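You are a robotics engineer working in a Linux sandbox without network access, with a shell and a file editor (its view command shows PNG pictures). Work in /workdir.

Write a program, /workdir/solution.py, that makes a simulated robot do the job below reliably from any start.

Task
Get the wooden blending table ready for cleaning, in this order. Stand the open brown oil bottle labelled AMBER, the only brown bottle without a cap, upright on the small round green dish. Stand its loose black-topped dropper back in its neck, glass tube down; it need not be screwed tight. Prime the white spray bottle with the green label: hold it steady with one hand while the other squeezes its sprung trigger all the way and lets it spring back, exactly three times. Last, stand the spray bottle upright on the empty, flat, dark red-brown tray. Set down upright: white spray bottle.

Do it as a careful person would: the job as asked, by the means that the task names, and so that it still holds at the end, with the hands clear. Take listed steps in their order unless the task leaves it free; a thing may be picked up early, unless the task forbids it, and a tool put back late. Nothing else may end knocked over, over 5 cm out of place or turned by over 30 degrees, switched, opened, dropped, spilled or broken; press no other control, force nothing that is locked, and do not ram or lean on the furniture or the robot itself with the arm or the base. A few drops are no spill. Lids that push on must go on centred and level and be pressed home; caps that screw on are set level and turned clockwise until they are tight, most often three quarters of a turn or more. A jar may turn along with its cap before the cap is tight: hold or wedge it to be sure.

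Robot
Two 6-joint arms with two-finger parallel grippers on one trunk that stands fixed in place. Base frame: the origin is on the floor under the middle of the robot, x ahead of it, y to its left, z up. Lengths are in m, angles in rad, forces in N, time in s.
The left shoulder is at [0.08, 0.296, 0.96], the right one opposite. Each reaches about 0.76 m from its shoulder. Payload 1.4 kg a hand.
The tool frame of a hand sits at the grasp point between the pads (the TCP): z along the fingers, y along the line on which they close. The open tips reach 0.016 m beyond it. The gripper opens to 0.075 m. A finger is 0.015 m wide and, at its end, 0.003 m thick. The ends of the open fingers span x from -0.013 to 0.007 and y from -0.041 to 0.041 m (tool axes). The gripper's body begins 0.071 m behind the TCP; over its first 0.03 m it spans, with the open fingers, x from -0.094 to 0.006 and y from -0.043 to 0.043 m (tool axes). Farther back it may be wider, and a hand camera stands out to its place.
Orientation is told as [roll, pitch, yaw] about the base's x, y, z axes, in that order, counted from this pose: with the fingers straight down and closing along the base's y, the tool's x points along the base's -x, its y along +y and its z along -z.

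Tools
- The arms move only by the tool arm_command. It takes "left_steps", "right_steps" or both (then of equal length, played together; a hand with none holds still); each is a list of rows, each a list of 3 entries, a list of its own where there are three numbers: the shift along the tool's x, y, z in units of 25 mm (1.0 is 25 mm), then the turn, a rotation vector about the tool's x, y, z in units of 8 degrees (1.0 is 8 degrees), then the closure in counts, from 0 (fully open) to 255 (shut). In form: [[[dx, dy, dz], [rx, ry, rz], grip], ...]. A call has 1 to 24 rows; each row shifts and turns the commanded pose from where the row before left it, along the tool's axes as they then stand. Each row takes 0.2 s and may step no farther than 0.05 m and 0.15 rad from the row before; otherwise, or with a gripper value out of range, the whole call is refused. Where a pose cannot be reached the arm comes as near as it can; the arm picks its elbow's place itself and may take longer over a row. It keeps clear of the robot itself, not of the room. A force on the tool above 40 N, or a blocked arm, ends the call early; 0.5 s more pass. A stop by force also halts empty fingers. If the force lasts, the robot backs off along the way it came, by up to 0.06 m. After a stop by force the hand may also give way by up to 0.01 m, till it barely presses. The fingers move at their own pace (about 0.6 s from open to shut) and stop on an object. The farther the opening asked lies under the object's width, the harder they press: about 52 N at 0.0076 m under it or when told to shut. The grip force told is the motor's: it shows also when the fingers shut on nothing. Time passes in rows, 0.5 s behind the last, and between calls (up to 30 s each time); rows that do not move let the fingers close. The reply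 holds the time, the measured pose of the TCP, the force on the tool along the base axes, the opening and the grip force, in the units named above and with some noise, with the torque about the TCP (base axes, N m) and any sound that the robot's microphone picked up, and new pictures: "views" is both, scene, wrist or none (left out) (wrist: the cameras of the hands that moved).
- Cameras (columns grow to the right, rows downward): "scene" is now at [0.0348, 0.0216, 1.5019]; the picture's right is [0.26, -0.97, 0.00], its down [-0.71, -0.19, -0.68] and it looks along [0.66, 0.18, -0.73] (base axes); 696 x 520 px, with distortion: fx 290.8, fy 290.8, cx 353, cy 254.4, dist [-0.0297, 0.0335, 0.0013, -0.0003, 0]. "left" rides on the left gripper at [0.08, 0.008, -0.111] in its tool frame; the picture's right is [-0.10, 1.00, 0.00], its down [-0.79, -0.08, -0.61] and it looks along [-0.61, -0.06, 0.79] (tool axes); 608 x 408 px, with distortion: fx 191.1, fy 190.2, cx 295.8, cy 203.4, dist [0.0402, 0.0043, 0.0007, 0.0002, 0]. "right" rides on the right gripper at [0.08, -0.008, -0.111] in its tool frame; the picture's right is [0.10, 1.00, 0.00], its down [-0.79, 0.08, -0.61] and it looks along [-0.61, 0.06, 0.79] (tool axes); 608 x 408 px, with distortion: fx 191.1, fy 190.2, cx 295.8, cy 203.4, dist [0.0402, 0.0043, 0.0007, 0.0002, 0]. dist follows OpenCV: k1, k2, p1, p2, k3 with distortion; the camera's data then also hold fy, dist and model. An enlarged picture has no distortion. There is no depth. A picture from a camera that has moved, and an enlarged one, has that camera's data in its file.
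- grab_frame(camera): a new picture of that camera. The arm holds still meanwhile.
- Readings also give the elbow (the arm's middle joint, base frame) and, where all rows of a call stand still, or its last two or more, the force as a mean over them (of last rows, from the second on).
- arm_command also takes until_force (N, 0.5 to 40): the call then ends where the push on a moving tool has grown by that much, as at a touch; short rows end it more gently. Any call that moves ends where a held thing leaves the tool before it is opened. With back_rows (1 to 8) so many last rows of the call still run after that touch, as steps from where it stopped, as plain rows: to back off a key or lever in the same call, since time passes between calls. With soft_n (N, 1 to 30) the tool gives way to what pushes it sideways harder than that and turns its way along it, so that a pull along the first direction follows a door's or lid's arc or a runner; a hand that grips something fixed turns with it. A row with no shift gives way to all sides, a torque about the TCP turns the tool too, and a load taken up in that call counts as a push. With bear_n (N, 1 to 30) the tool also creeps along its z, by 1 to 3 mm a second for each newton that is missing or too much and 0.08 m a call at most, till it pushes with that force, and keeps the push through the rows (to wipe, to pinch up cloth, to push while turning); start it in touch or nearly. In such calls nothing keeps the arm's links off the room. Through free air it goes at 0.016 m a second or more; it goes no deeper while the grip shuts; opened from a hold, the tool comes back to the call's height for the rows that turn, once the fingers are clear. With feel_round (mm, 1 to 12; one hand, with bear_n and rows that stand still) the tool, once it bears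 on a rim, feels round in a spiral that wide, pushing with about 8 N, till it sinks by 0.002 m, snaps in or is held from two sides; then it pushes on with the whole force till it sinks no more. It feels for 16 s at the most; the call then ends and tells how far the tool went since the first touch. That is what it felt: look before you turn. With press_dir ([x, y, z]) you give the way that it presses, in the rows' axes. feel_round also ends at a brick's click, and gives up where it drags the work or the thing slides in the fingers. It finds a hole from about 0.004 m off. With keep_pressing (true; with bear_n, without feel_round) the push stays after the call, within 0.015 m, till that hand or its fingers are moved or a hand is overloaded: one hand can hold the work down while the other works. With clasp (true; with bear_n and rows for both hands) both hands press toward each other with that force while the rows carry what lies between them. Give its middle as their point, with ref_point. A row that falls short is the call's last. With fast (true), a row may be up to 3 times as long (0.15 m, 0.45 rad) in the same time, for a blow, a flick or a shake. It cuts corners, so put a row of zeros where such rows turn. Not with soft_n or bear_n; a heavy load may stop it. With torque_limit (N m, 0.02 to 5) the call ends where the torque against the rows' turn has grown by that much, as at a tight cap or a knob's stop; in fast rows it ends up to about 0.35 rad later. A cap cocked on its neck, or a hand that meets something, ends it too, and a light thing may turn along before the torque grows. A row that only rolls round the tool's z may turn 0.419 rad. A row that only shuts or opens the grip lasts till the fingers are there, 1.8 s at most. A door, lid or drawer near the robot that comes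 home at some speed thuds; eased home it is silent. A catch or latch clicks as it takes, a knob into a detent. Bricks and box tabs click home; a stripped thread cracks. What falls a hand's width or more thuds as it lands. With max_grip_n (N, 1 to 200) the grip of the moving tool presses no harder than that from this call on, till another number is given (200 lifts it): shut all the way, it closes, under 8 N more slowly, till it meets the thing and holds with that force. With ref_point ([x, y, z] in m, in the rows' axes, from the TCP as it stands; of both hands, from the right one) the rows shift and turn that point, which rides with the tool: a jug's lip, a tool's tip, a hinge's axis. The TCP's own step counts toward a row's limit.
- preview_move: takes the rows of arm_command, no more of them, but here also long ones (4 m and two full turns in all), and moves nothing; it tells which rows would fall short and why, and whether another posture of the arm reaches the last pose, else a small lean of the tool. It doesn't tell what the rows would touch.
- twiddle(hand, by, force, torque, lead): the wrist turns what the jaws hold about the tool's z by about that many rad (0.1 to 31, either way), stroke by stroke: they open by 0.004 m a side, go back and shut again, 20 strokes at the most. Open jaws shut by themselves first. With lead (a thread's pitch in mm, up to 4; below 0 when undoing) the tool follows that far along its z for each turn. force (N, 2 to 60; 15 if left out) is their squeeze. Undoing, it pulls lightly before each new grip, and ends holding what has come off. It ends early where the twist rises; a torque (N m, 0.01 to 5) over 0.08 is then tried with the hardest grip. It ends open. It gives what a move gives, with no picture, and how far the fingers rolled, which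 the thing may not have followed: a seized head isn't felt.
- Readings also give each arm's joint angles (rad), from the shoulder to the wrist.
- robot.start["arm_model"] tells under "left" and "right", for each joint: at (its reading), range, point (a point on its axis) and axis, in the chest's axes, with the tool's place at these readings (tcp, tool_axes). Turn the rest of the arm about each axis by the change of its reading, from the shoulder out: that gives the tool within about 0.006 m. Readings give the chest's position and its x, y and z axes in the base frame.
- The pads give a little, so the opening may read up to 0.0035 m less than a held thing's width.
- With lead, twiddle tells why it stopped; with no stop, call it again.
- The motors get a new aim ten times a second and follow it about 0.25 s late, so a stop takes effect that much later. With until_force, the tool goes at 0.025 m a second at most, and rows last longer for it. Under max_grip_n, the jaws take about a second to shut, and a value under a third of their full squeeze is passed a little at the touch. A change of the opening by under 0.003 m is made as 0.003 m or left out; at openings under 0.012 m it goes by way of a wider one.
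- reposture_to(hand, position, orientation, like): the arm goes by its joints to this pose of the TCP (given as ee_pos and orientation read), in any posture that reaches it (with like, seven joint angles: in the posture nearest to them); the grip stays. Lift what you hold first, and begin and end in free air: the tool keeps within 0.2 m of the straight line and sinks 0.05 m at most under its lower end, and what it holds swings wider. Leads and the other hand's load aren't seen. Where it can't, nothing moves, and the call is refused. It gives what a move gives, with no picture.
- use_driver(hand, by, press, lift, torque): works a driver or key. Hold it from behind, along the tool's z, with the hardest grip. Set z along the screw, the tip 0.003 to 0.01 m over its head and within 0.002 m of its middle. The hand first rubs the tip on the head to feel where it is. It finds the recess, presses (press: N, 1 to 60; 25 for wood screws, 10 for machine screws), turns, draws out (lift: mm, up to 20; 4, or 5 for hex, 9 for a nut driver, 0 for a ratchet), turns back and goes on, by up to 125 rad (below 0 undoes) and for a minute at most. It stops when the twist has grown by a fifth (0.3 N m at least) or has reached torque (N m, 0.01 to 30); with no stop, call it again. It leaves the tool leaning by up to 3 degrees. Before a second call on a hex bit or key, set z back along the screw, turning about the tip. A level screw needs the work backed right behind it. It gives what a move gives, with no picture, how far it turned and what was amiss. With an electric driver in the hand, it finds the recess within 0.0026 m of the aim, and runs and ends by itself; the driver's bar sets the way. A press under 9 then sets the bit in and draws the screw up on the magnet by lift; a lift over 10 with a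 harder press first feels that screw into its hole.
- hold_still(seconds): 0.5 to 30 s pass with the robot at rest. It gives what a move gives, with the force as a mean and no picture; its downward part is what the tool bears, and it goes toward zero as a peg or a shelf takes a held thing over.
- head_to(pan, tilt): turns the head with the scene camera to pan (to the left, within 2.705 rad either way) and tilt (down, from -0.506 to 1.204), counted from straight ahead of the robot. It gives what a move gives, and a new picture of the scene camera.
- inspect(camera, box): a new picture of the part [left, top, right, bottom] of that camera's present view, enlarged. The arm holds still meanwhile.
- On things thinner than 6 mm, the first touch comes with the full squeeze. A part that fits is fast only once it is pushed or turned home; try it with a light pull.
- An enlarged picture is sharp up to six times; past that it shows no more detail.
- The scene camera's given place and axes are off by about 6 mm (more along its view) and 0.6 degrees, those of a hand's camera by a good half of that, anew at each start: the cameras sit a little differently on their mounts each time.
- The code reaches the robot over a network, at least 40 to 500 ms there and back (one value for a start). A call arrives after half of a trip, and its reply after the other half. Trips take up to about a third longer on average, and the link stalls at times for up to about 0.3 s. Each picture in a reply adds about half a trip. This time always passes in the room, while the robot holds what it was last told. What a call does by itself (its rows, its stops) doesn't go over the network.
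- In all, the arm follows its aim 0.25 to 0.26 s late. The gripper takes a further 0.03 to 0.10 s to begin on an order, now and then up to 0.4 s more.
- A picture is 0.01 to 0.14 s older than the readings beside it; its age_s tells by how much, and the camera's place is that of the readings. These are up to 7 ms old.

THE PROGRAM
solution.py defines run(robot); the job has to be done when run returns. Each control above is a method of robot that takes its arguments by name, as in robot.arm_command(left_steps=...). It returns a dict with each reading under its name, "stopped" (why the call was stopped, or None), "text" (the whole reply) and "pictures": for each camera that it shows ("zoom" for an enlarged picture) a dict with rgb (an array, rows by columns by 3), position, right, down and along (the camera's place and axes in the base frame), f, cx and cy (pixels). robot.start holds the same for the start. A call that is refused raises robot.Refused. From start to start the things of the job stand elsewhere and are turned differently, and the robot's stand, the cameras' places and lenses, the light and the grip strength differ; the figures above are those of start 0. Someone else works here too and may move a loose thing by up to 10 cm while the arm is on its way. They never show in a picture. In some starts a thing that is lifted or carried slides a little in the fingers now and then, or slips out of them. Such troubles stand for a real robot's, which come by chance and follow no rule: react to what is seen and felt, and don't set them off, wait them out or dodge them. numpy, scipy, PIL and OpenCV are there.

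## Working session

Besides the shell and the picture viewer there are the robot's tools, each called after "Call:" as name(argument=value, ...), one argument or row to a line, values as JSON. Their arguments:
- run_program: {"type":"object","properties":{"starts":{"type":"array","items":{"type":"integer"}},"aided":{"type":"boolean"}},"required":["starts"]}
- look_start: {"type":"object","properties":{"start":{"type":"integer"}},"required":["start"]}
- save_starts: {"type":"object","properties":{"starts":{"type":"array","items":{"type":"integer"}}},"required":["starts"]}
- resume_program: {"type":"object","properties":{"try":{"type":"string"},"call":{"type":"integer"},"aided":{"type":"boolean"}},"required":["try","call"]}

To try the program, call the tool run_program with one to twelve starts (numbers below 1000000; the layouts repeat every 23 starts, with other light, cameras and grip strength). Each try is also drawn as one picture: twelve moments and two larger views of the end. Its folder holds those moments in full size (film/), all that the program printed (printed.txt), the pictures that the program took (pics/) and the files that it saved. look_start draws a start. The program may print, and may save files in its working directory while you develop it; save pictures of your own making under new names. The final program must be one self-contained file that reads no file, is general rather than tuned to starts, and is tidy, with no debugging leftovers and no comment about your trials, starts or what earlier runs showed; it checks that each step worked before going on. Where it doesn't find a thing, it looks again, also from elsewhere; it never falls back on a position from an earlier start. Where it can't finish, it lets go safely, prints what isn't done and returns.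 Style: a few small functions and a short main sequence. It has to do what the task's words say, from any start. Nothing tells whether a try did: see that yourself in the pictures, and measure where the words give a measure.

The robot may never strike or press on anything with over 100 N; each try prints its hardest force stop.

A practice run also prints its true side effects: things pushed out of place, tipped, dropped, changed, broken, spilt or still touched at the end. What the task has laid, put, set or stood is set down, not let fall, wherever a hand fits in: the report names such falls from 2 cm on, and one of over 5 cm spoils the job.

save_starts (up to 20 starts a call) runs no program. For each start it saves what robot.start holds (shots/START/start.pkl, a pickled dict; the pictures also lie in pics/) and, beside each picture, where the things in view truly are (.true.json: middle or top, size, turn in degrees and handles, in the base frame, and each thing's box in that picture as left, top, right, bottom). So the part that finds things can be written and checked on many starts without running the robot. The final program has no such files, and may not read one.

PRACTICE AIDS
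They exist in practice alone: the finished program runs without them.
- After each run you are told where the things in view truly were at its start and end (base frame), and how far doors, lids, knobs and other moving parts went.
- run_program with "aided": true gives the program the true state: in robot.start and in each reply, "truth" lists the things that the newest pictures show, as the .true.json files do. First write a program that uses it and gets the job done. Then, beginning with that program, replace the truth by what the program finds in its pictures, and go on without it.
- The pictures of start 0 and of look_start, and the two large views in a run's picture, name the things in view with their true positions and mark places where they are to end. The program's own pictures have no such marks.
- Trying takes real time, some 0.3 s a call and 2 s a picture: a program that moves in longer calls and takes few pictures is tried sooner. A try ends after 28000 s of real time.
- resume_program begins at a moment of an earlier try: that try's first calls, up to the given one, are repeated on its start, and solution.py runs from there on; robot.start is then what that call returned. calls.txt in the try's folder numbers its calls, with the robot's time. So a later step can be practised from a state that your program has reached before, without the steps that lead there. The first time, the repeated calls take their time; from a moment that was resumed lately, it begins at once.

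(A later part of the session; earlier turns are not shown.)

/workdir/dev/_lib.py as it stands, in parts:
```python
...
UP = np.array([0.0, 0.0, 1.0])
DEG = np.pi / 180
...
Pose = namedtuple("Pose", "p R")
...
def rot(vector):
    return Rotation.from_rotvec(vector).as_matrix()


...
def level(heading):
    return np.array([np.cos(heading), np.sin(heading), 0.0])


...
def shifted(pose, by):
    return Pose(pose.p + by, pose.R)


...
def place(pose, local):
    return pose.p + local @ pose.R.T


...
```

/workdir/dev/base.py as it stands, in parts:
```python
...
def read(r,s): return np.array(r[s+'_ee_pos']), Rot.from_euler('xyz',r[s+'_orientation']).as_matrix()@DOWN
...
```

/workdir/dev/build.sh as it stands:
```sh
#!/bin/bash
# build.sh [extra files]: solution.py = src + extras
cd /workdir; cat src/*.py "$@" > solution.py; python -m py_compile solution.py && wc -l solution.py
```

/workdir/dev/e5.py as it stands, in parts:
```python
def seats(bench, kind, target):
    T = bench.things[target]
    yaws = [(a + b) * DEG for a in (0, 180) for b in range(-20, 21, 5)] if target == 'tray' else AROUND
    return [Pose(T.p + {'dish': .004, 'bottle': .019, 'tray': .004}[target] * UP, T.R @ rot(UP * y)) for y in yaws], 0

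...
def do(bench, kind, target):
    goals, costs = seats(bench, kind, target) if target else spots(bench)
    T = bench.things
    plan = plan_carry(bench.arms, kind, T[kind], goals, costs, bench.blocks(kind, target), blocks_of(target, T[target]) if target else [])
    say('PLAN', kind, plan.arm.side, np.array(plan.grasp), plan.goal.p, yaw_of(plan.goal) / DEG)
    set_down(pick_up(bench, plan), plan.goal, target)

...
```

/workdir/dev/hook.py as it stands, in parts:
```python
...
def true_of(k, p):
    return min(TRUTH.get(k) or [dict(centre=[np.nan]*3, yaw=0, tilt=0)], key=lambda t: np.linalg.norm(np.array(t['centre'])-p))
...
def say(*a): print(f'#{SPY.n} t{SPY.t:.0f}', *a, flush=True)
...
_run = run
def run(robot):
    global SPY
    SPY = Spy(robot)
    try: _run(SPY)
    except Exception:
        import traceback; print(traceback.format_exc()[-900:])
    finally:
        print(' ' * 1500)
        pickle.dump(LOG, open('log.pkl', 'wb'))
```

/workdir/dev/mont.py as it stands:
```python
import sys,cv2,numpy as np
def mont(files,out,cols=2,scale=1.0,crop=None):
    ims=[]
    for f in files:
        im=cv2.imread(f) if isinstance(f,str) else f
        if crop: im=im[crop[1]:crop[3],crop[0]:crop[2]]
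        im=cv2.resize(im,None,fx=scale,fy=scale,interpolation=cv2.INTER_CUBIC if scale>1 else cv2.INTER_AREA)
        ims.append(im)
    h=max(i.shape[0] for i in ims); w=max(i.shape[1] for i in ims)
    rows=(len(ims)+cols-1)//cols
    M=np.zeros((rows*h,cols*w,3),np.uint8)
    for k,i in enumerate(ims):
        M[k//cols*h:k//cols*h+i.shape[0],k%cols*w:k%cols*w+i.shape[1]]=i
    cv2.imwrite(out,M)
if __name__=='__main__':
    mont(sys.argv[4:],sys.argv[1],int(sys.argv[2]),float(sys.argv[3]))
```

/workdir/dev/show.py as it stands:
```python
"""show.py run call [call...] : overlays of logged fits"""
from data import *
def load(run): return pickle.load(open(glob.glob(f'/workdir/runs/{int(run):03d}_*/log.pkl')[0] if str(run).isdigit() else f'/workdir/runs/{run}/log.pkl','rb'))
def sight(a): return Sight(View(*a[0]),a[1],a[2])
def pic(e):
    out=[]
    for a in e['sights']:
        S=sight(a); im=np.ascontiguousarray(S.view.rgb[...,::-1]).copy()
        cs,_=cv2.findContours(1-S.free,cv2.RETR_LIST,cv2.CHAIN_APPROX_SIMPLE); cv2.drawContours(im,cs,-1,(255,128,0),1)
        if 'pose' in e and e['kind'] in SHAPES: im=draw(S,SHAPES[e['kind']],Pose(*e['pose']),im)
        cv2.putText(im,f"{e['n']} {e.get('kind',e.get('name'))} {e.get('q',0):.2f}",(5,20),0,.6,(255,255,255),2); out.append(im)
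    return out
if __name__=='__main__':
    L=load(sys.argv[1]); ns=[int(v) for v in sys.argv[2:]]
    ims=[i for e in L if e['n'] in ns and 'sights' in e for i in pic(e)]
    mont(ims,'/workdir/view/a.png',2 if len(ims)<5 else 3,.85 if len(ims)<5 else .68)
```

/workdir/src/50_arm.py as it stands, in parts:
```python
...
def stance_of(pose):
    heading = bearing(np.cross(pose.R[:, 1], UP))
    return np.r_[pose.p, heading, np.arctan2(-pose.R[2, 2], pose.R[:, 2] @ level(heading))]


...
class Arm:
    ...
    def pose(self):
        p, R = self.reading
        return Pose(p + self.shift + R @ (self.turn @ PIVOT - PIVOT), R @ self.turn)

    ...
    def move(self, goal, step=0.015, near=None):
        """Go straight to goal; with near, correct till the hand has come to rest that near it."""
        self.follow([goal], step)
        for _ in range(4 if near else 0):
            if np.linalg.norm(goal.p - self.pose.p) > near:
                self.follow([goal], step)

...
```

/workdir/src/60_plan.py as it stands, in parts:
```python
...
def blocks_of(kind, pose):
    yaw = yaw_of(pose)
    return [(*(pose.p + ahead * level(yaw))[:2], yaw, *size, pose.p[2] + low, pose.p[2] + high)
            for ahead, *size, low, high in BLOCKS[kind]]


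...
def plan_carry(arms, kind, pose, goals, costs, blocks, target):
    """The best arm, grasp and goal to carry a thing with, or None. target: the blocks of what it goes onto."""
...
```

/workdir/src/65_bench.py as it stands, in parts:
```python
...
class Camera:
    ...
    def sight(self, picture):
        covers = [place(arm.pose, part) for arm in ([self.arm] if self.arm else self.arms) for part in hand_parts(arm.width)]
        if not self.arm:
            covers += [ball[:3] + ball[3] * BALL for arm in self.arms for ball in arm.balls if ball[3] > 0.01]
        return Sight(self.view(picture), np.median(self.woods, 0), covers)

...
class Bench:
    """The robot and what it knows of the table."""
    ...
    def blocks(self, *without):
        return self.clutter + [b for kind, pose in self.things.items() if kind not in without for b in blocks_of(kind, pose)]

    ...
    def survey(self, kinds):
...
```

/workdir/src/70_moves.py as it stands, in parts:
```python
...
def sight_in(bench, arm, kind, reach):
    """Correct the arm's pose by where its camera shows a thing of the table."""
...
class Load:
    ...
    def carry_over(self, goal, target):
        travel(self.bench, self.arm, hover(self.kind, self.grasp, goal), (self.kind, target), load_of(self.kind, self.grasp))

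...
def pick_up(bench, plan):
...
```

View /workdir/view/a.png

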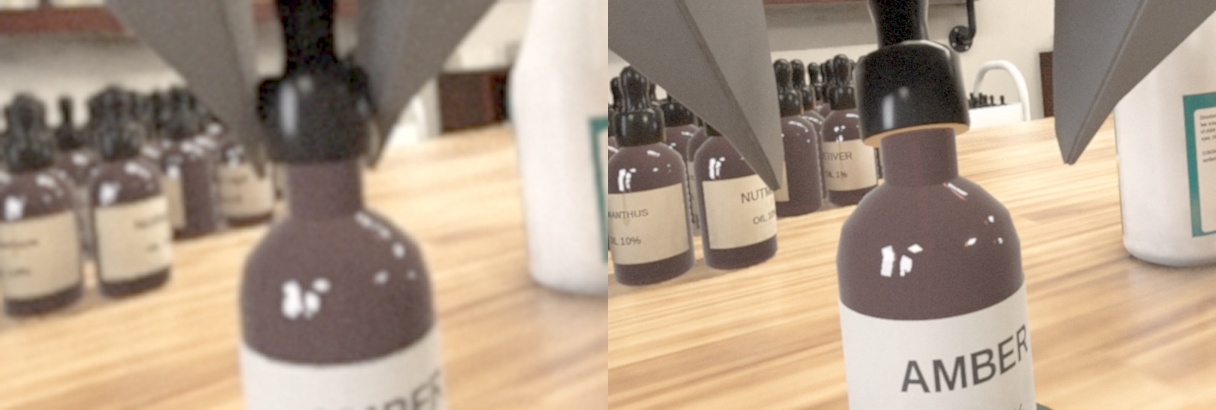

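View /workdir/runs/011_start11/film.png

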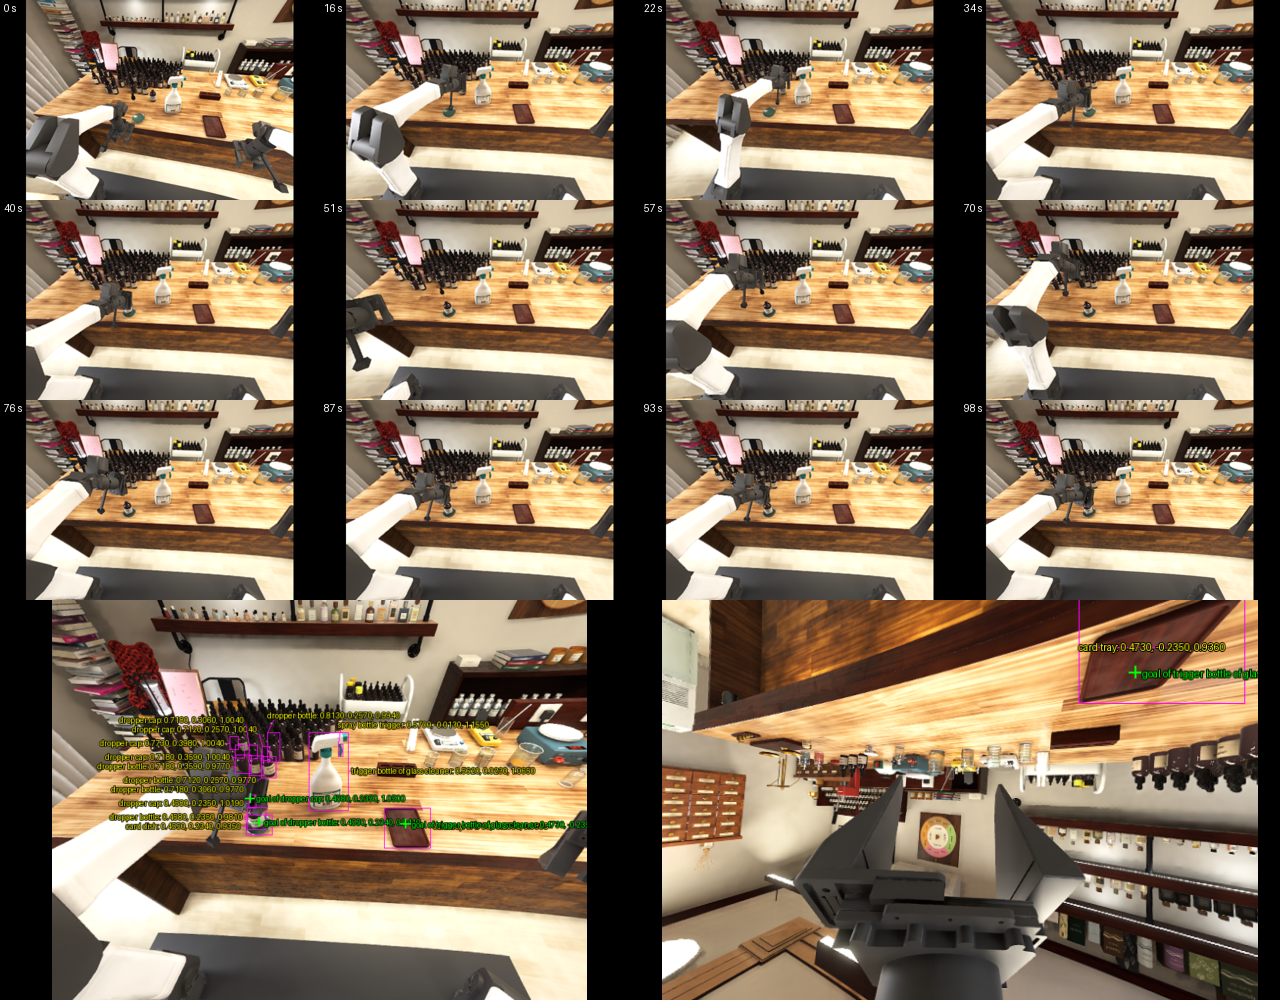

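```bash
cd /workdir && ls runs/011_start11/film | tail -4; python - <<'EOF'
import cv2,glob,numpy as np,sys
sys.path.insert(0,'dev')
from mont import mont
a=cv2.imread('runs/011_start11/film.png')[785:835,235:445]; b=cv2.imread('start0/pics/000_scene.png')[190:240,350:560]
mont([a,b],'view/a.png',1,5)
EOF
```

```text
08_76s.png
09_87s.png
10_93s.png
11_98s.png
```

View /workdir/view/a.png

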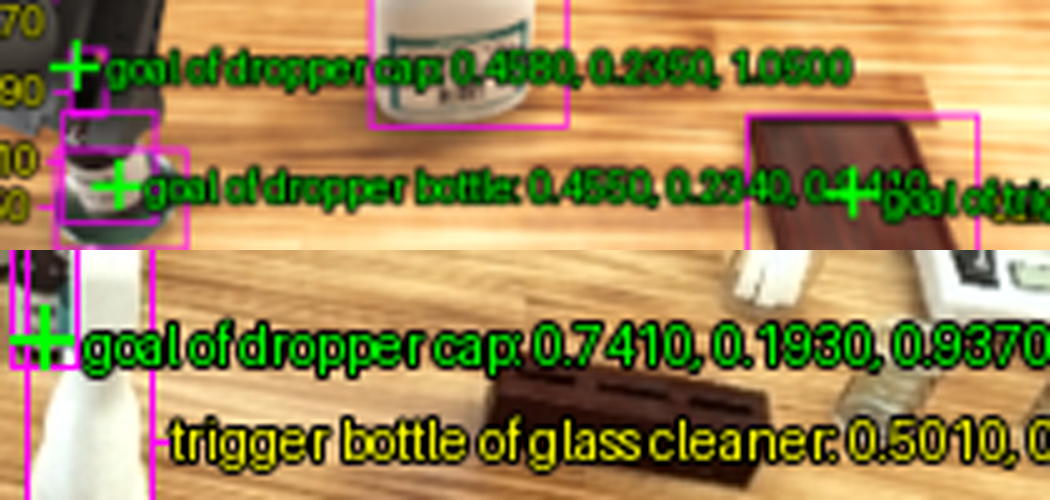

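```bash
cd /workdir
python - <<'EOF'
s=open('/workdir/dev/e5.py').read(); i=s.index('def do(')
open('/workdir/dev/e7.py','w').write(s[:i]+'''
def run(robot):
    bench = Bench(robot); T = bench.things
    T['bottle'] = Pose(np.array([.454, .234, .934]), np.eye(3))
    bench.survey(['bottle', 'dropper'])
    goals, costs = seats(bench, 'dropper', 'bottle')
    plan = plan_carry(bench.arms, 'dropper', T['dropper'], goals, costs, bench.blocks('dropper', 'bottle'), blocks_of('bottle', T['bottle']))
    load = pick_up(bench, plan); goal = plan.goal; arm = load.arm
    load.carry_over(goal, 'bottle')
    for reach in (.03, .01):
        load.sight('bottle', reach); load.move(shifted(goal, .08 * UP), near=.0012)
    for h in (.073, .066, .045): load.move(shifted(goal, h * UP), step=.008)
    load.sight('bottle', .006)
    for d in [(0,0), (-1,0), (-2,0), (1,0), (0,1), (0,-1), (-1,1), (-1,-1), (-.5,0), (0,0)]:
        g = shifted(goal, np.r_[d, 0] / 1000)
        load.move(shifted(g, .02 * UP), step=.008); out = []
        for h in (17, 15, 13, 11, 9, 7):
            load.move(Pose(np.r_[g.p[:2], load.pose.p[2] - .002], g.R)); out.append(((load.pose.p - goal.p) * 1000).round(1))
        for h in range(4):
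            if load.pose.p[2] - goal.p[2] < .009 or (h and out[-2][2] - out[-1][2] < .6): break
            load.move(Pose(np.r_[g.p[:2], load.pose.p[2] - .002], g.R)); out.append(((load.pose.p - goal.p) * 1000).round(1))
        robot.grab_frame(camera='left'); a, b = true_of('dropper', goal.p), true_of('bottle', goal.p)
        say('TRY', d, *out[1:], 'true', (np.array(a['centre']) - b['centre']) * 1000, a['tilt'], b['tilt'], b['centre'])
''')
EOF
dev/build.sh dev/e7.py dev/hook.py
```

```text
1081 solution.py
```

Call:
resume_program(
  try="010_start11",
  call=49,
  aided=true,
)

```text
start 11: the program ran to its end; ended at 160 s after 131 calls; force stops 0; side effects: oil amber/cap is still touched; picture: runs/012_start11/film.png
truly, at the start (base frame, m): dropper bottle middle [0.644, 0.179, 0.977], turned -80.0 degrees; card dish middle [0.455, 0.234, 0.935], turned -131.0 degrees; dropper cap middle [0.57, 0.3, 0.985], turned -90.0 degrees; trigger bottle of glass cleaner middle [0.562, 0.023, 1.065], turned 103.0 degrees; spray bottle trigger middle [0.57, -0.013, 1.155], turned to -0.0 degrees (shut 0.0, open 20.0); card tray middle [0.473, -0.235, 0.936], turned 3.0 degrees; dropper bottle middle [0.712, 0.257, 0.977], turned -43.0 degrees; dropper bottle middle [0.718, 0.306, 0.977], turned -133.0 degrees; dropper bottle middle [0.718, 0.359, 0.977], turned 72.0 degrees; dropper bottle middle [0.677, 0.501, 0.977], turned -126.0 degrees; dropper cap middle [0.712, 0.257, 1.004], turned -43.0 degrees; dropper cap middle [0.718, 0.306, 1.004], turned -133.0 degrees; dropper cap middle [0.718, 0.359, 1.004], turned 72.0 degrees; dropper cap middle [0.677, 0.501, 1.004], turned -126.0 degrees
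truly, at the end (base frame, m): dropper bottle middle [0.467, 0.235, 0.989], turned -89.0 degrees; card dish middle [0.457, 0.234, 0.935], turned -132.0 degrees; dropper cap middle [0.465, 0.235, 1.018], turned -111.0 degrees; trigger bottle of glass cleaner middle [0.562, 0.023, 1.065], turned 103.0 degrees; spray bottle trigger middle [0.57, -0.013, 1.155], turned to -0.0 degrees (shut 0.0, open 20.0); card tray middle [0.473, -0.235, 0.936], turned 3.0 degrees; dropper cap middle [0.712, 0.257, 1.004], turned -43.0 degrees; dropper bottle middle [0.712, 0.257, 0.977], turned -43.0 degrees; dropper cap middle [0.718, 0.306, 1.004], turned -133.0 degrees; dropper bottle middle [0.718, 0.306, 0.977], turned -133.0 degrees; dropper cap middle [0.718, 0.359, 1.004], turned 72.0 degrees; dropper bottle middle [0.718, 0.359, 0.977], turned 72.0 degrees; dropper cap middle [0.677, 0.501, 1.004], turned -126.0 degrees; dropper cap middle [0.773, 0.398, 1.004], turned 142.0 degrees; dropper bottle middle [0.677, 0.501, 0.977], turned -126.0 degrees; dropper bottle middle [0.813, 0.257, 0.994], turned 170.0 degrees
truly, parts that move: spray bottle trigger turns from 0 (shut) to 20 (open) degrees: -0 at the start, -0 to -0 on the way, -0 at the end
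1 -0.8 11.4] true [ 3. -1. 41.] 6 1 [0.466, 0.234, 0.981]
#89 t127 TRY (0, 1) [-1.   0.5  9.9] [-0.3  1.  10. ] [ 2.5  0.8 10. ] [2.3 0.7 9.9] [1.9 0.5 9.7] [1.7 0.6 9.6] true [-1.  1. 39.] 6 1 [0.467, 0.234, 0.981]
#97 t133 TRY (0, -1) [-1.  -0.1 10.2] [ 3.2 -2.7 10.7] [ 5.1 -2.3 10.5] [-0.  -2.2  7.2] [-3.6  0.4  2.8] true [-1.  1. 32.] 4 2 [0.464, 0.234, 0.981]
#105 t139 TRY (-1, 1) [-1.3  1.4  3. ] [-1.7  1.1  1.6] [-1.2  0.9  1.5] [0.4 1.  1.4] [1.1 1.3 1.4] true [-3.  0. 30.] 5 5 [0.468, 0.236, 0.982]
#114 t147 TRY (-1, -1) [ 1.  -1.1 13.6] [ 0.9 -2.  13.1] [-0.2 -1.9 12.2] [-0.8 -1.2 11. ] [-1.7 -1.1  9.4] [-2.5 -0.7  7.6] true [-2.  0. 30.] 5 5 [0.465, 0.234, 0.988]
#122 t153 TRY (-0.5, 0) [ 0.3  0.5 11.9] [-1.5  1.1  8.2] [-0.  -0.3  6.7] [-1.5  0.2  2.4] [ 1.  -0.5  1.5] true [-2. -1. 30.] 5 5 [0.468, 0.235, 0.982]
#131 t160 TRY (0, 0) [-0.4 -0.2 13.3] [ 0.2  0.6 13.6] [ 0.3 -0.1 12.1] [-0.1 -0.3  9.9] [0.3 0.1 9.4] [0.2 0.1 8.2] true [-2.  0. 29.] 5 5 [0.467, 0.235, 0.989]
```

```bash
cd /workdir && grep -E "TRY|REL|Error|Setback" runs/012_start11/printed.txt | sed 's/  */ /g'
```

```text
#25 t78 REL est [ 6. 6.4 108.5] err [ 2. 1.4 -2.5]
#31 t80 REL est [ -2.2 0.9 107.2] err [-0.2 -0.1 -1.8]
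#44 t90 REL est [-6.2 -0.1 73.6] err [-6.2 0.9 -1.4]
#54 t100 TRY (0, 0) [-0.3 0.2 16.6] [ 0.6 -0.6 16.1] [-0.4 -0.6 13.9] [-0.2 0.4 13.9] [ 0.2 0.4 13.7] [ 0.5 -0.3 12.5] [ 1.8 -0.3 12.4] true [ 4. 0. 42.] 6 2 [0.462, 0.235, 0.981]
#63 t106 TRY (-1, 0) [-1. -0.3 11.7] [ 0.2 -0.5 11.5] [ 2.2 0.5 11.4] [ 2.3 0.1 11.3] [ 1.7 -1.1 11.1] [ 1.7 -0.4 11.1] true [ 2. -1. 41.] 6 0 [0.464, 0.235, 0.981]
#71 t113 TRY (-2, 0) [-2.4 0.4 7.5] [-3.4 -0.4 5. ] [-2.5 0.3 2.4] [-2.2 0.2 1.4] [-1.4 -0.5 0.7] true [ 2. 0. 30.] 5 0 [0.462, 0.234, 0.981]
#80 t120 TRY (1, 0) [-0.1 0.5 11.6] [ 0.2 0.1 11.6] [ 4.5 -0.6 11.9] [ 4.7 -0.7 11.8] [ 4.4 -0.6 11.6] [ 4.1 -0.8 11.4] true [ 3. -1. 41.] 6 1 [0.466, 0.234, 0.981]
#89 t127 TRY (0, 1) [-1. 0.5 9.9] [-0.3 1. 10. ] [ 2.5 0.8 10. ] [2.3 0.7 9.9] [1.9 0.5 9.7] [1.7 0.6 9.6] true [-1. 1. 39.] 6 1 [0.467, 0.234, 0.981]
#97 t133 TRY (0, -1) [-1. -0.1 10.2] [ 3.2 -2.7 10.7] [ 5.1 -2.3 10.5] [-0. -2.2 7.2] [-3.6 0.4 2.8] true [-1. 1. 32.] 4 2 [0.464, 0.234, 0.981]
#105 t139 TRY (-1, 1) [-1.3 1.4 3. ] [-1.7 1.1 1.6] [-1.2 0.9 1.5] [0.4 1. 1.4] [1.1 1.3 1.4] true [-3. 0. 30.] 5 5 [0.468, 0.236, 0.982]
#114 t147 TRY (-1, -1) [ 1. -1.1 13.6] [ 0.9 -2. 13.1] [-0.2 -1.9 12.2] [-0.8 -1.2 11. ] [-1.7 -1.1 9.4] [-2.5 -0.7 7.6] true [-2. 0. 30.] 5 5 [0.465, 0.234, 0.988]
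#122 t153 TRY (-0.5, 0) [ 0.3 0.5 11.9] [-1.5 1.1 8.2] [-0. -0.3 6.7] [-1.5 0.2 2.4] [ 1. -0.5 1.5] true [-2. -1. 30.] 5 5 [0.468, 0.235, 0.982]
#131 t160 TRY (0, 0) [-0.4 -0.2 13.3] [ 0.2 0.6 13.6] [ 0.3 -0.1 12.1] [-0.1 -0.3 9.9] [0.3 0.1 9.4] [0.2 0.1 8.2] true [-2. 0. 29.] 5 5 [0.467, 0.235, 0.989]
```

```bash
cd /workdir
grep -E "^#(2[0-9]|3[0-9]|4[0-4]) " runs/012_start11/printed.txt | cut -c1-140; python dev/show.py 12 28 29 41 42; python dev/joints.py 12 11 left 2>/dev/null | sed -n 22,48p | cut -c1-90
```

```text
#22 t78   locate bottle q0.89 -guess [-4.3 -2.3  0.8] -true [-8.  -2.8  0.3] lean 0.0/0
#23 t78   fit dropper q0.89 -guess [-1.4  0.8 -0.1] -true [-2.6 -0.1 -3. ] lean 1.7/2
#25 t78   tube px [ 0.9 -0.9] sure 1.0
#25 t78   tube px [0. 0.] sure 1.0
#25 t78   fit dropper q0.89 -guess [-1.4  0.8 -0.1] -true [-1.6  0.9 -3. ] lean 1.7/2
#25 t78 REL est [  6.    6.4 108.5] err [ 2.   1.4 -2.5]
#28 t80   locate bottle q0.88 -guess [ 2.3 -0.2  2. ] -true [-1.3 -0.8  1.5] lean 0.0/0
#29 t80   fit dropper q0.84 -guess [-0.9  0.1  0.3] -true [-3.5 -0.8 -2.4] lean 0.9/1
#31 t80   tube px [ 0.9 -0.9] sure 1.0
#31 t80   tube px [-0.7  2.1] sure 1.0
#31 t80   fit dropper q0.82 -guess [-1.1  0.2  0.4] -true [-3.8 -0.7 -2.3] lean 0.9/1
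#31 t80 REL est [ -2.2   0.9 107.2] err [-0.2 -0.1 -1.8]
#41 t90   locate bottle q0.70 -guess [-1.4  0.1 -1.9] -true [-5.  -0.5 -2.4] lean 0.0/0
#42 t90   fit dropper q0.90 -guess [ 0.3  0.3 -0.2] -true [-3.3 -0.5 -2.1] lean 0.8/0
#44 t90   tube px [-13.9 -10.3] sure 1.0
#44 t90   tube px [11.7 13.6] sure 1.0
#44 t90   fit dropper q0.85 -guess [-10.    0.3   0.3] -true [-9.8  0.3 -1.9] lean 4.8/0
#44 t90 REL est [-6.2 -0.1 73.6] err [-6.2  0.9 -1.4]
 45  5 dq     9   -50   196  -223    31    -5 | e   445   715   252  -343  -435   165 |  -
 46  1 dq    -0     0     7   -12    -5    -1 | e   449   719   252  -348  -436   168 |  -
 47  1 dq     1    -0    11    -9     1     1 | e   451   722   245  -345  -440   168 |  -
 48  1 dq    -1     2     3    -7   -11    -9 | e   454   725   246  -347  -432   176 |  -
 49  1 dq     1    -1     8    -4     3     1 | e   455   728   240  -342  -428   180 |  -
 50  1 dq    -1     1    -3     3     4     1 | e   458   731   245  -350  -428   185 |  -
 51  1 dq    -0    -1     3    -4    -0     0 | e   461   734   248  -356  -426   191 |  -
 52  1 dq     2    -0     6    -8     1     1 | e   462   737   246  -354  -427   195 |  -
 53  1 dq    -1     0     4    -9     3     9 | e   464   740   244  -347  -429   188 |  -
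 55  2 dq     3    -1   -11    34     4     1 | e   452   731   228  -327  -440   165 |  -
 56  1 dq    -2     1    -1   -13    -7    -5 | e   456   733   244  -350  -436   174 |  -
 57  1 dq     0    -2    10    -8     0     0 | e   458   734   243  -351  -436   174 |  -
 58  1 dq     2     0     3    -8     2    -1 | e   458   735   246  -353  -437   175 |  -
 59  1 dq    -4     1     4   -12    -4    -5 | e   462   736   247  -343  -435   179 |  -
 60  1 dq    -1    -2     4    -5    -4    -0 | e   465   737   244  -327  -432   178 |  -
 61  1 dq     4    -1     1     0     3     1 | e   464   737   241  -309  -433   176 |  -
 62  1 dq    -1    -1     1    -0     3     4 | e   465   740   237  -293  -435   170 |  -
 64  2 dq    -2     0   -28    68    -3    -1 | e   456   729   232  -293  -436   150 |  -
 65  1 dq     2    -1    10   -19     5     4 | e   461   730   247  -335  -433   167 |  -
 66  1 dq     3    -1    24   -38     6    -2 | e   463   732   241  -341  -436   180 |  -
 67  1 dq    -0    -0     8    -6    -5    -0 | e   464   735   241  -351  -436   183 |  -
 68  1 dq    -3     1    11   -15    -3    -3 | e   468   738   239  -356  -432   190 |  -
 69  1 dq    -0    -0     5    -7    -1    -0 | e   472   740   240  -363  -429   197 |  -
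 70  1 dq     2    -0     6   -10     2     2 | e   473   743   240  -363  -429   201 |  -
 72  4 dq    -1     0   -59    60     1     0 | e   452   736   225  -324  -435   174 |  -
 73  1 dq    -2     7    -1    -1    -2    -1 | e   456   740   222  -329  -434   177 |  -
 74  1 dq     0     5    -2     2     1     0 | e   459   739   230  -345  -435   182 |  -
```

View /workdir/view/a.png

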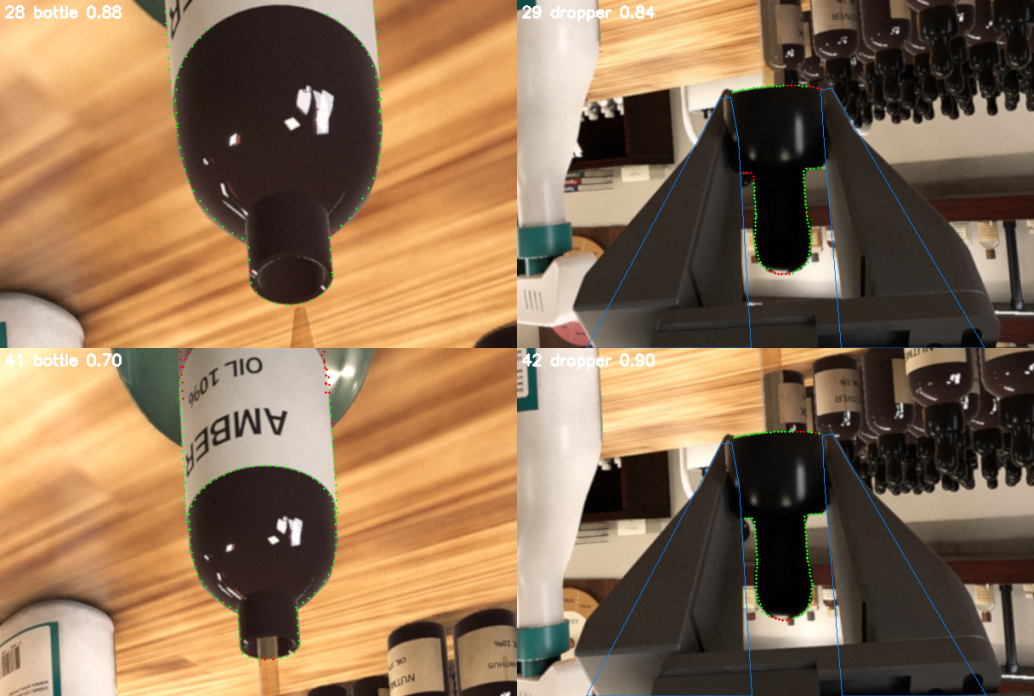

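```bash
cd /workdir && python - <<'EOF'
s=open('/workdir/dev/e7.py').read(); i=s.index("    load.sight('bottle', .006)")
open('/workdir/dev/e8.py','w').write(s[:i]+'''    LIP = .0624 * UP; ahead = level(stance_of(arm.pose)[3]); side = np.cross(UP, ahead)
    def at(rim, off, h, tilt):
        R = rot(side * tilt * DEG) @ goal.R
        return Pose(rim + (off * ahead + h * UP) / 1000 - R @ LIP, R)
    for sg, d in [(-1, (0,0)), (-1, (-1.5,0)), (-1, (1.5,0)), (-1, (0,1)), (1, (0,0)), (1, (-1.5,0)), (1, (1.5,0)), (1, (0,-1))]:
        rim = T['bottle'].p + .0917 * UP
        load.move(at(rim, 0, 8, 0), step=.008, near=.002)
        sight_in(bench, arm, 'bottle', .006)
        out = []; aim_at = rim + np.r_[d, 0] / 1000
        for off, h, tilt, near in [(2, 4, 10, .001), (2, 0, 10, .001), (-2, -.3, 10, .0015), (-1, -4, 2, None), (0, -7, 0, None)]:
            load.move(at(aim_at, sg * off, h, sg * tilt), step=.008, near=near)
            e = (place(load.pose, LIP) - rim) * 1000; out.append(np.array([e @ ahead, e @ side, e[2]]).round(1))
        robot.grab_frame(camera='left'); a, b = true_of('dropper', goal.p), true_of('bottle', goal.p)
        say('TRY', sg, d, *out, 'true', (np.array(a['centre']) - b['centre']) * 1000, a['tilt'], b['tilt'], b['centre'])
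''')
EOF
dev/build.sh dev/e8.py dev/hook.py
```

```text
1084 solution.py
```

Call:
resume_program(
  try="010_start11",
  call=49,
  aided=true,
)

```text
start 11: the program ran to its end; ended at 242 s after 184 calls; force stops 0; side effects: oil amber/cap is still touched; picture: runs/013_start11/film.png
truly, at the start (base frame, m): dropper bottle middle [0.644, 0.179, 0.977], turned -80.0 degrees; card dish middle [0.455, 0.234, 0.935], turned -131.0 degrees; dropper cap middle [0.57, 0.3, 0.985], turned -90.0 degrees; trigger bottle of glass cleaner middle [0.562, 0.023, 1.065], turned 103.0 degrees; spray bottle trigger middle [0.57, -0.013, 1.155], turned to -0.0 degrees (shut 0.0, open 20.0); card tray middle [0.473, -0.235, 0.936], turned 3.0 degrees; dropper bottle middle [0.712, 0.257, 0.977], turned -43.0 degrees; dropper bottle middle [0.718, 0.306, 0.977], turned -133.0 degrees; dropper bottle middle [0.718, 0.359, 0.977], turned 72.0 degrees; dropper bottle middle [0.677, 0.501, 0.977], turned -126.0 degrees; dropper cap middle [0.712, 0.257, 1.004], turned -43.0 degrees; dropper cap middle [0.718, 0.306, 1.004], turned -133.0 degrees; dropper cap middle [0.718, 0.359, 1.004], turned 72.0 degrees; dropper cap middle [0.677, 0.501, 1.004], turned -126.0 degrees
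truly, at the end (base frame, m): dropper bottle middle [0.457, 0.233, 0.981], turned -88.0 degrees; card dish middle [0.455, 0.234, 0.935], turned -131.0 degrees; dropper cap middle [0.46, 0.231, 1.021], turned -110.0 degrees; trigger bottle of glass cleaner middle [0.562, 0.023, 1.065], turned 103.0 degrees; spray bottle trigger middle [0.57, -0.013, 1.155], turned to -0.0 degrees (shut 0.0, open 20.0); card tray middle [0.473, -0.235, 0.936], turned 3.0 degrees; dropper cap middle [0.712, 0.257, 1.004], turned -43.0 degrees; dropper bottle middle [0.712, 0.257, 0.977], turned -43.0 degrees; dropper cap middle [0.718, 0.306, 1.004], turned -133.0 degrees; dropper bottle middle [0.718, 0.306, 0.977], turned -133.0 degrees; dropper cap middle [0.718, 0.359, 1.004], turned 72.0 degrees; dropper bottle middle [0.718, 0.359, 0.977], turned 72.0 degrees; dropper cap middle [0.677, 0.501, 1.004], turned -126.0 degrees; dropper cap middle [0.773, 0.398, 1.004], turned 142.0 degrees; dropper bottle middle [0.677, 0.501, 0.977], turned -126.0 degrees; dropper bottle middle [0.813, 0.257, 0.994], turned 170.0 degrees
truly, parts that move: spray bottle trigger turns from 0 (shut) to 20 (open) degrees: -0 at the start, -0 to -0 on the way, -0 at the end
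true [ 2. -1. 39.] 3 6 [0.463, 0.233, 0.982]
#121 t175   locate bottle q0.62 -guess [1.7 0.7 1.1] -true [-2.8 -1.3  0.6] lean 0.0/0
#133 t190 TRY 1 (0, 0) [1.9 0.1 4. ] [ 1.9 -0.4 -0.8] [-1.7 -0.2 -0.3] [-1.4  0.4  0.9] [2.1 0.2 1. ] true [ 3. -1. 40.] 2 0 [0.458, 0.234, 0.981]
#139 t195   locate bottle q0.65 -guess [-0.2 -1.1  0.3] -true [-4.7 -3.  -0.2] lean 0.0/0
#150 t207 TRY 1 (-1.5, 0) [ 0.9 -0.1  4.3] [ 0.8  0.  -0.4] [-2.4 -0.5 -0.4] [-3.  -0.3  0.7] [0.3 0.3 0.4] true [ 2. -1. 40.] 1 0 [0.457, 0.234, 0.981]
#156 t212   locate bottle q0.62 -guess [-1.   0.3 -0.4] -true [-4.5 -1.7 -0.8] lean 0.0/0
#165 t223 TRY 1 (1.5, 0) [4.1 0.9 4.1] [4.  0.7 0.1] [ 0.1  0.5 -0.6] [1.  1.  0.4] [ 3.2 -0.1  1.2] true [ 3. -2. 40.] 1 1 [0.458, 0.233, 0.981]
#172 t228   locate bottle q0.63 -guess [ 0.4 -0.8  0.1] -true [-4.  -1.8 -0.4] lean 0.0/0
#184 t242 TRY 1 (0, -1) [ 2.4 -0.9  3.5] [ 2.4 -0.9 -0.5] [-0.9 -1.6 -0.2] [-1.4 -0.5  0.6] [1.3 0.4 0.5] true [ 3. -2. 40.] 1 0 [0.457, 0.233, 0.981]
```

```bash
cd /workdir && grep -E "TRY|REL|Error|Setback" runs/013_start11/printed.txt | sed 's/  */ /g'
```

```text
#25 t78 REL est [ 5.4 5.7 109.2] err [ 0.4 0.7 -2.8]
#33 t82 REL est [ 1.3 -0.1 107.4] err [ 2.3 0.9 -2.6]
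#53 t104 TRY -1 (0, 0) [-2.1 0.7 3.5] [-1.4 0.3 0.4] [0.7 0.1 0.1] [7.3 0.7 0.7] [5.9 0.6 0.5] true [ 3. -1. 39.] 2 5 [0.462, 0.234, 0.982]
#78 t130 TRY -1 (-1.5, 0) [-4.7 -0.8 2.7] [-1.2 0.9 1. ] [ 2.3 -0.8 1.1] [ 1.7 -1.4 0.4] [5.2 0.7 0.3] true [ 2. -1. 39.] 2 4 [0.463, 0.233, 0.982]
#100 t154 TRY -1 (1.5, 0) [-0.8 1.2 2.3] [-1.4 1.5 -0.7] [3.6 1.1 0.4] [ 5.5 1.1 -2.7] [ 2.5 0.3 -6.4] true [ 2. -1. 32.] 1 2 [0.459, 0.234, 0.981]
#114 t170 TRY -1 (0, 1) [-2.4 0.8 4.7] [-2.2 1.8 0.5] [2.1 1.1 0.9] [6.4 1.3 1.5] [6.5 1.1 1.2] true [ 2. -1. 39.] 3 6 [0.463, 0.233, 0.982]
#133 t190 TRY 1 (0, 0) [1.9 0.1 4. ] [ 1.9 -0.4 -0.8] [-1.7 -0.2 -0.3] [-1.4 0.4 0.9] [2.1 0.2 1. ] true [ 3. -1. 40.] 2 0 [0.458, 0.234, 0.981]
#150 t207 TRY 1 (-1.5, 0) [ 0.9 -0.1 4.3] [ 0.8 0. -0.4] [-2.4 -0.5 -0.4] [-3. -0.3 0.7] [0.3 0.3 0.4] true [ 2. -1. 40.] 1 0 [0.457, 0.234, 0.981]
#165 t223 TRY 1 (1.5, 0) [4.1 0.9 4.1] [4. 0.7 0.1] [ 0.1 0.5 -0.6] [1. 1. 0.4] [ 3.2 -0.1 1.2] true [ 3. -2. 40.] 1 1 [0.458, 0.233, 0.981]
#184 t242 TRY 1 (0, -1) [ 2.4 -0.9 3.5] [ 2.4 -0.9 -0.5] [-0.9 -1.6 -0.2] [-1.4 -0.5 0.6] [1.3 0.4 0.5] true [ 3. -2. 40.] 1 0 [0.457, 0.233, 0.981]
```

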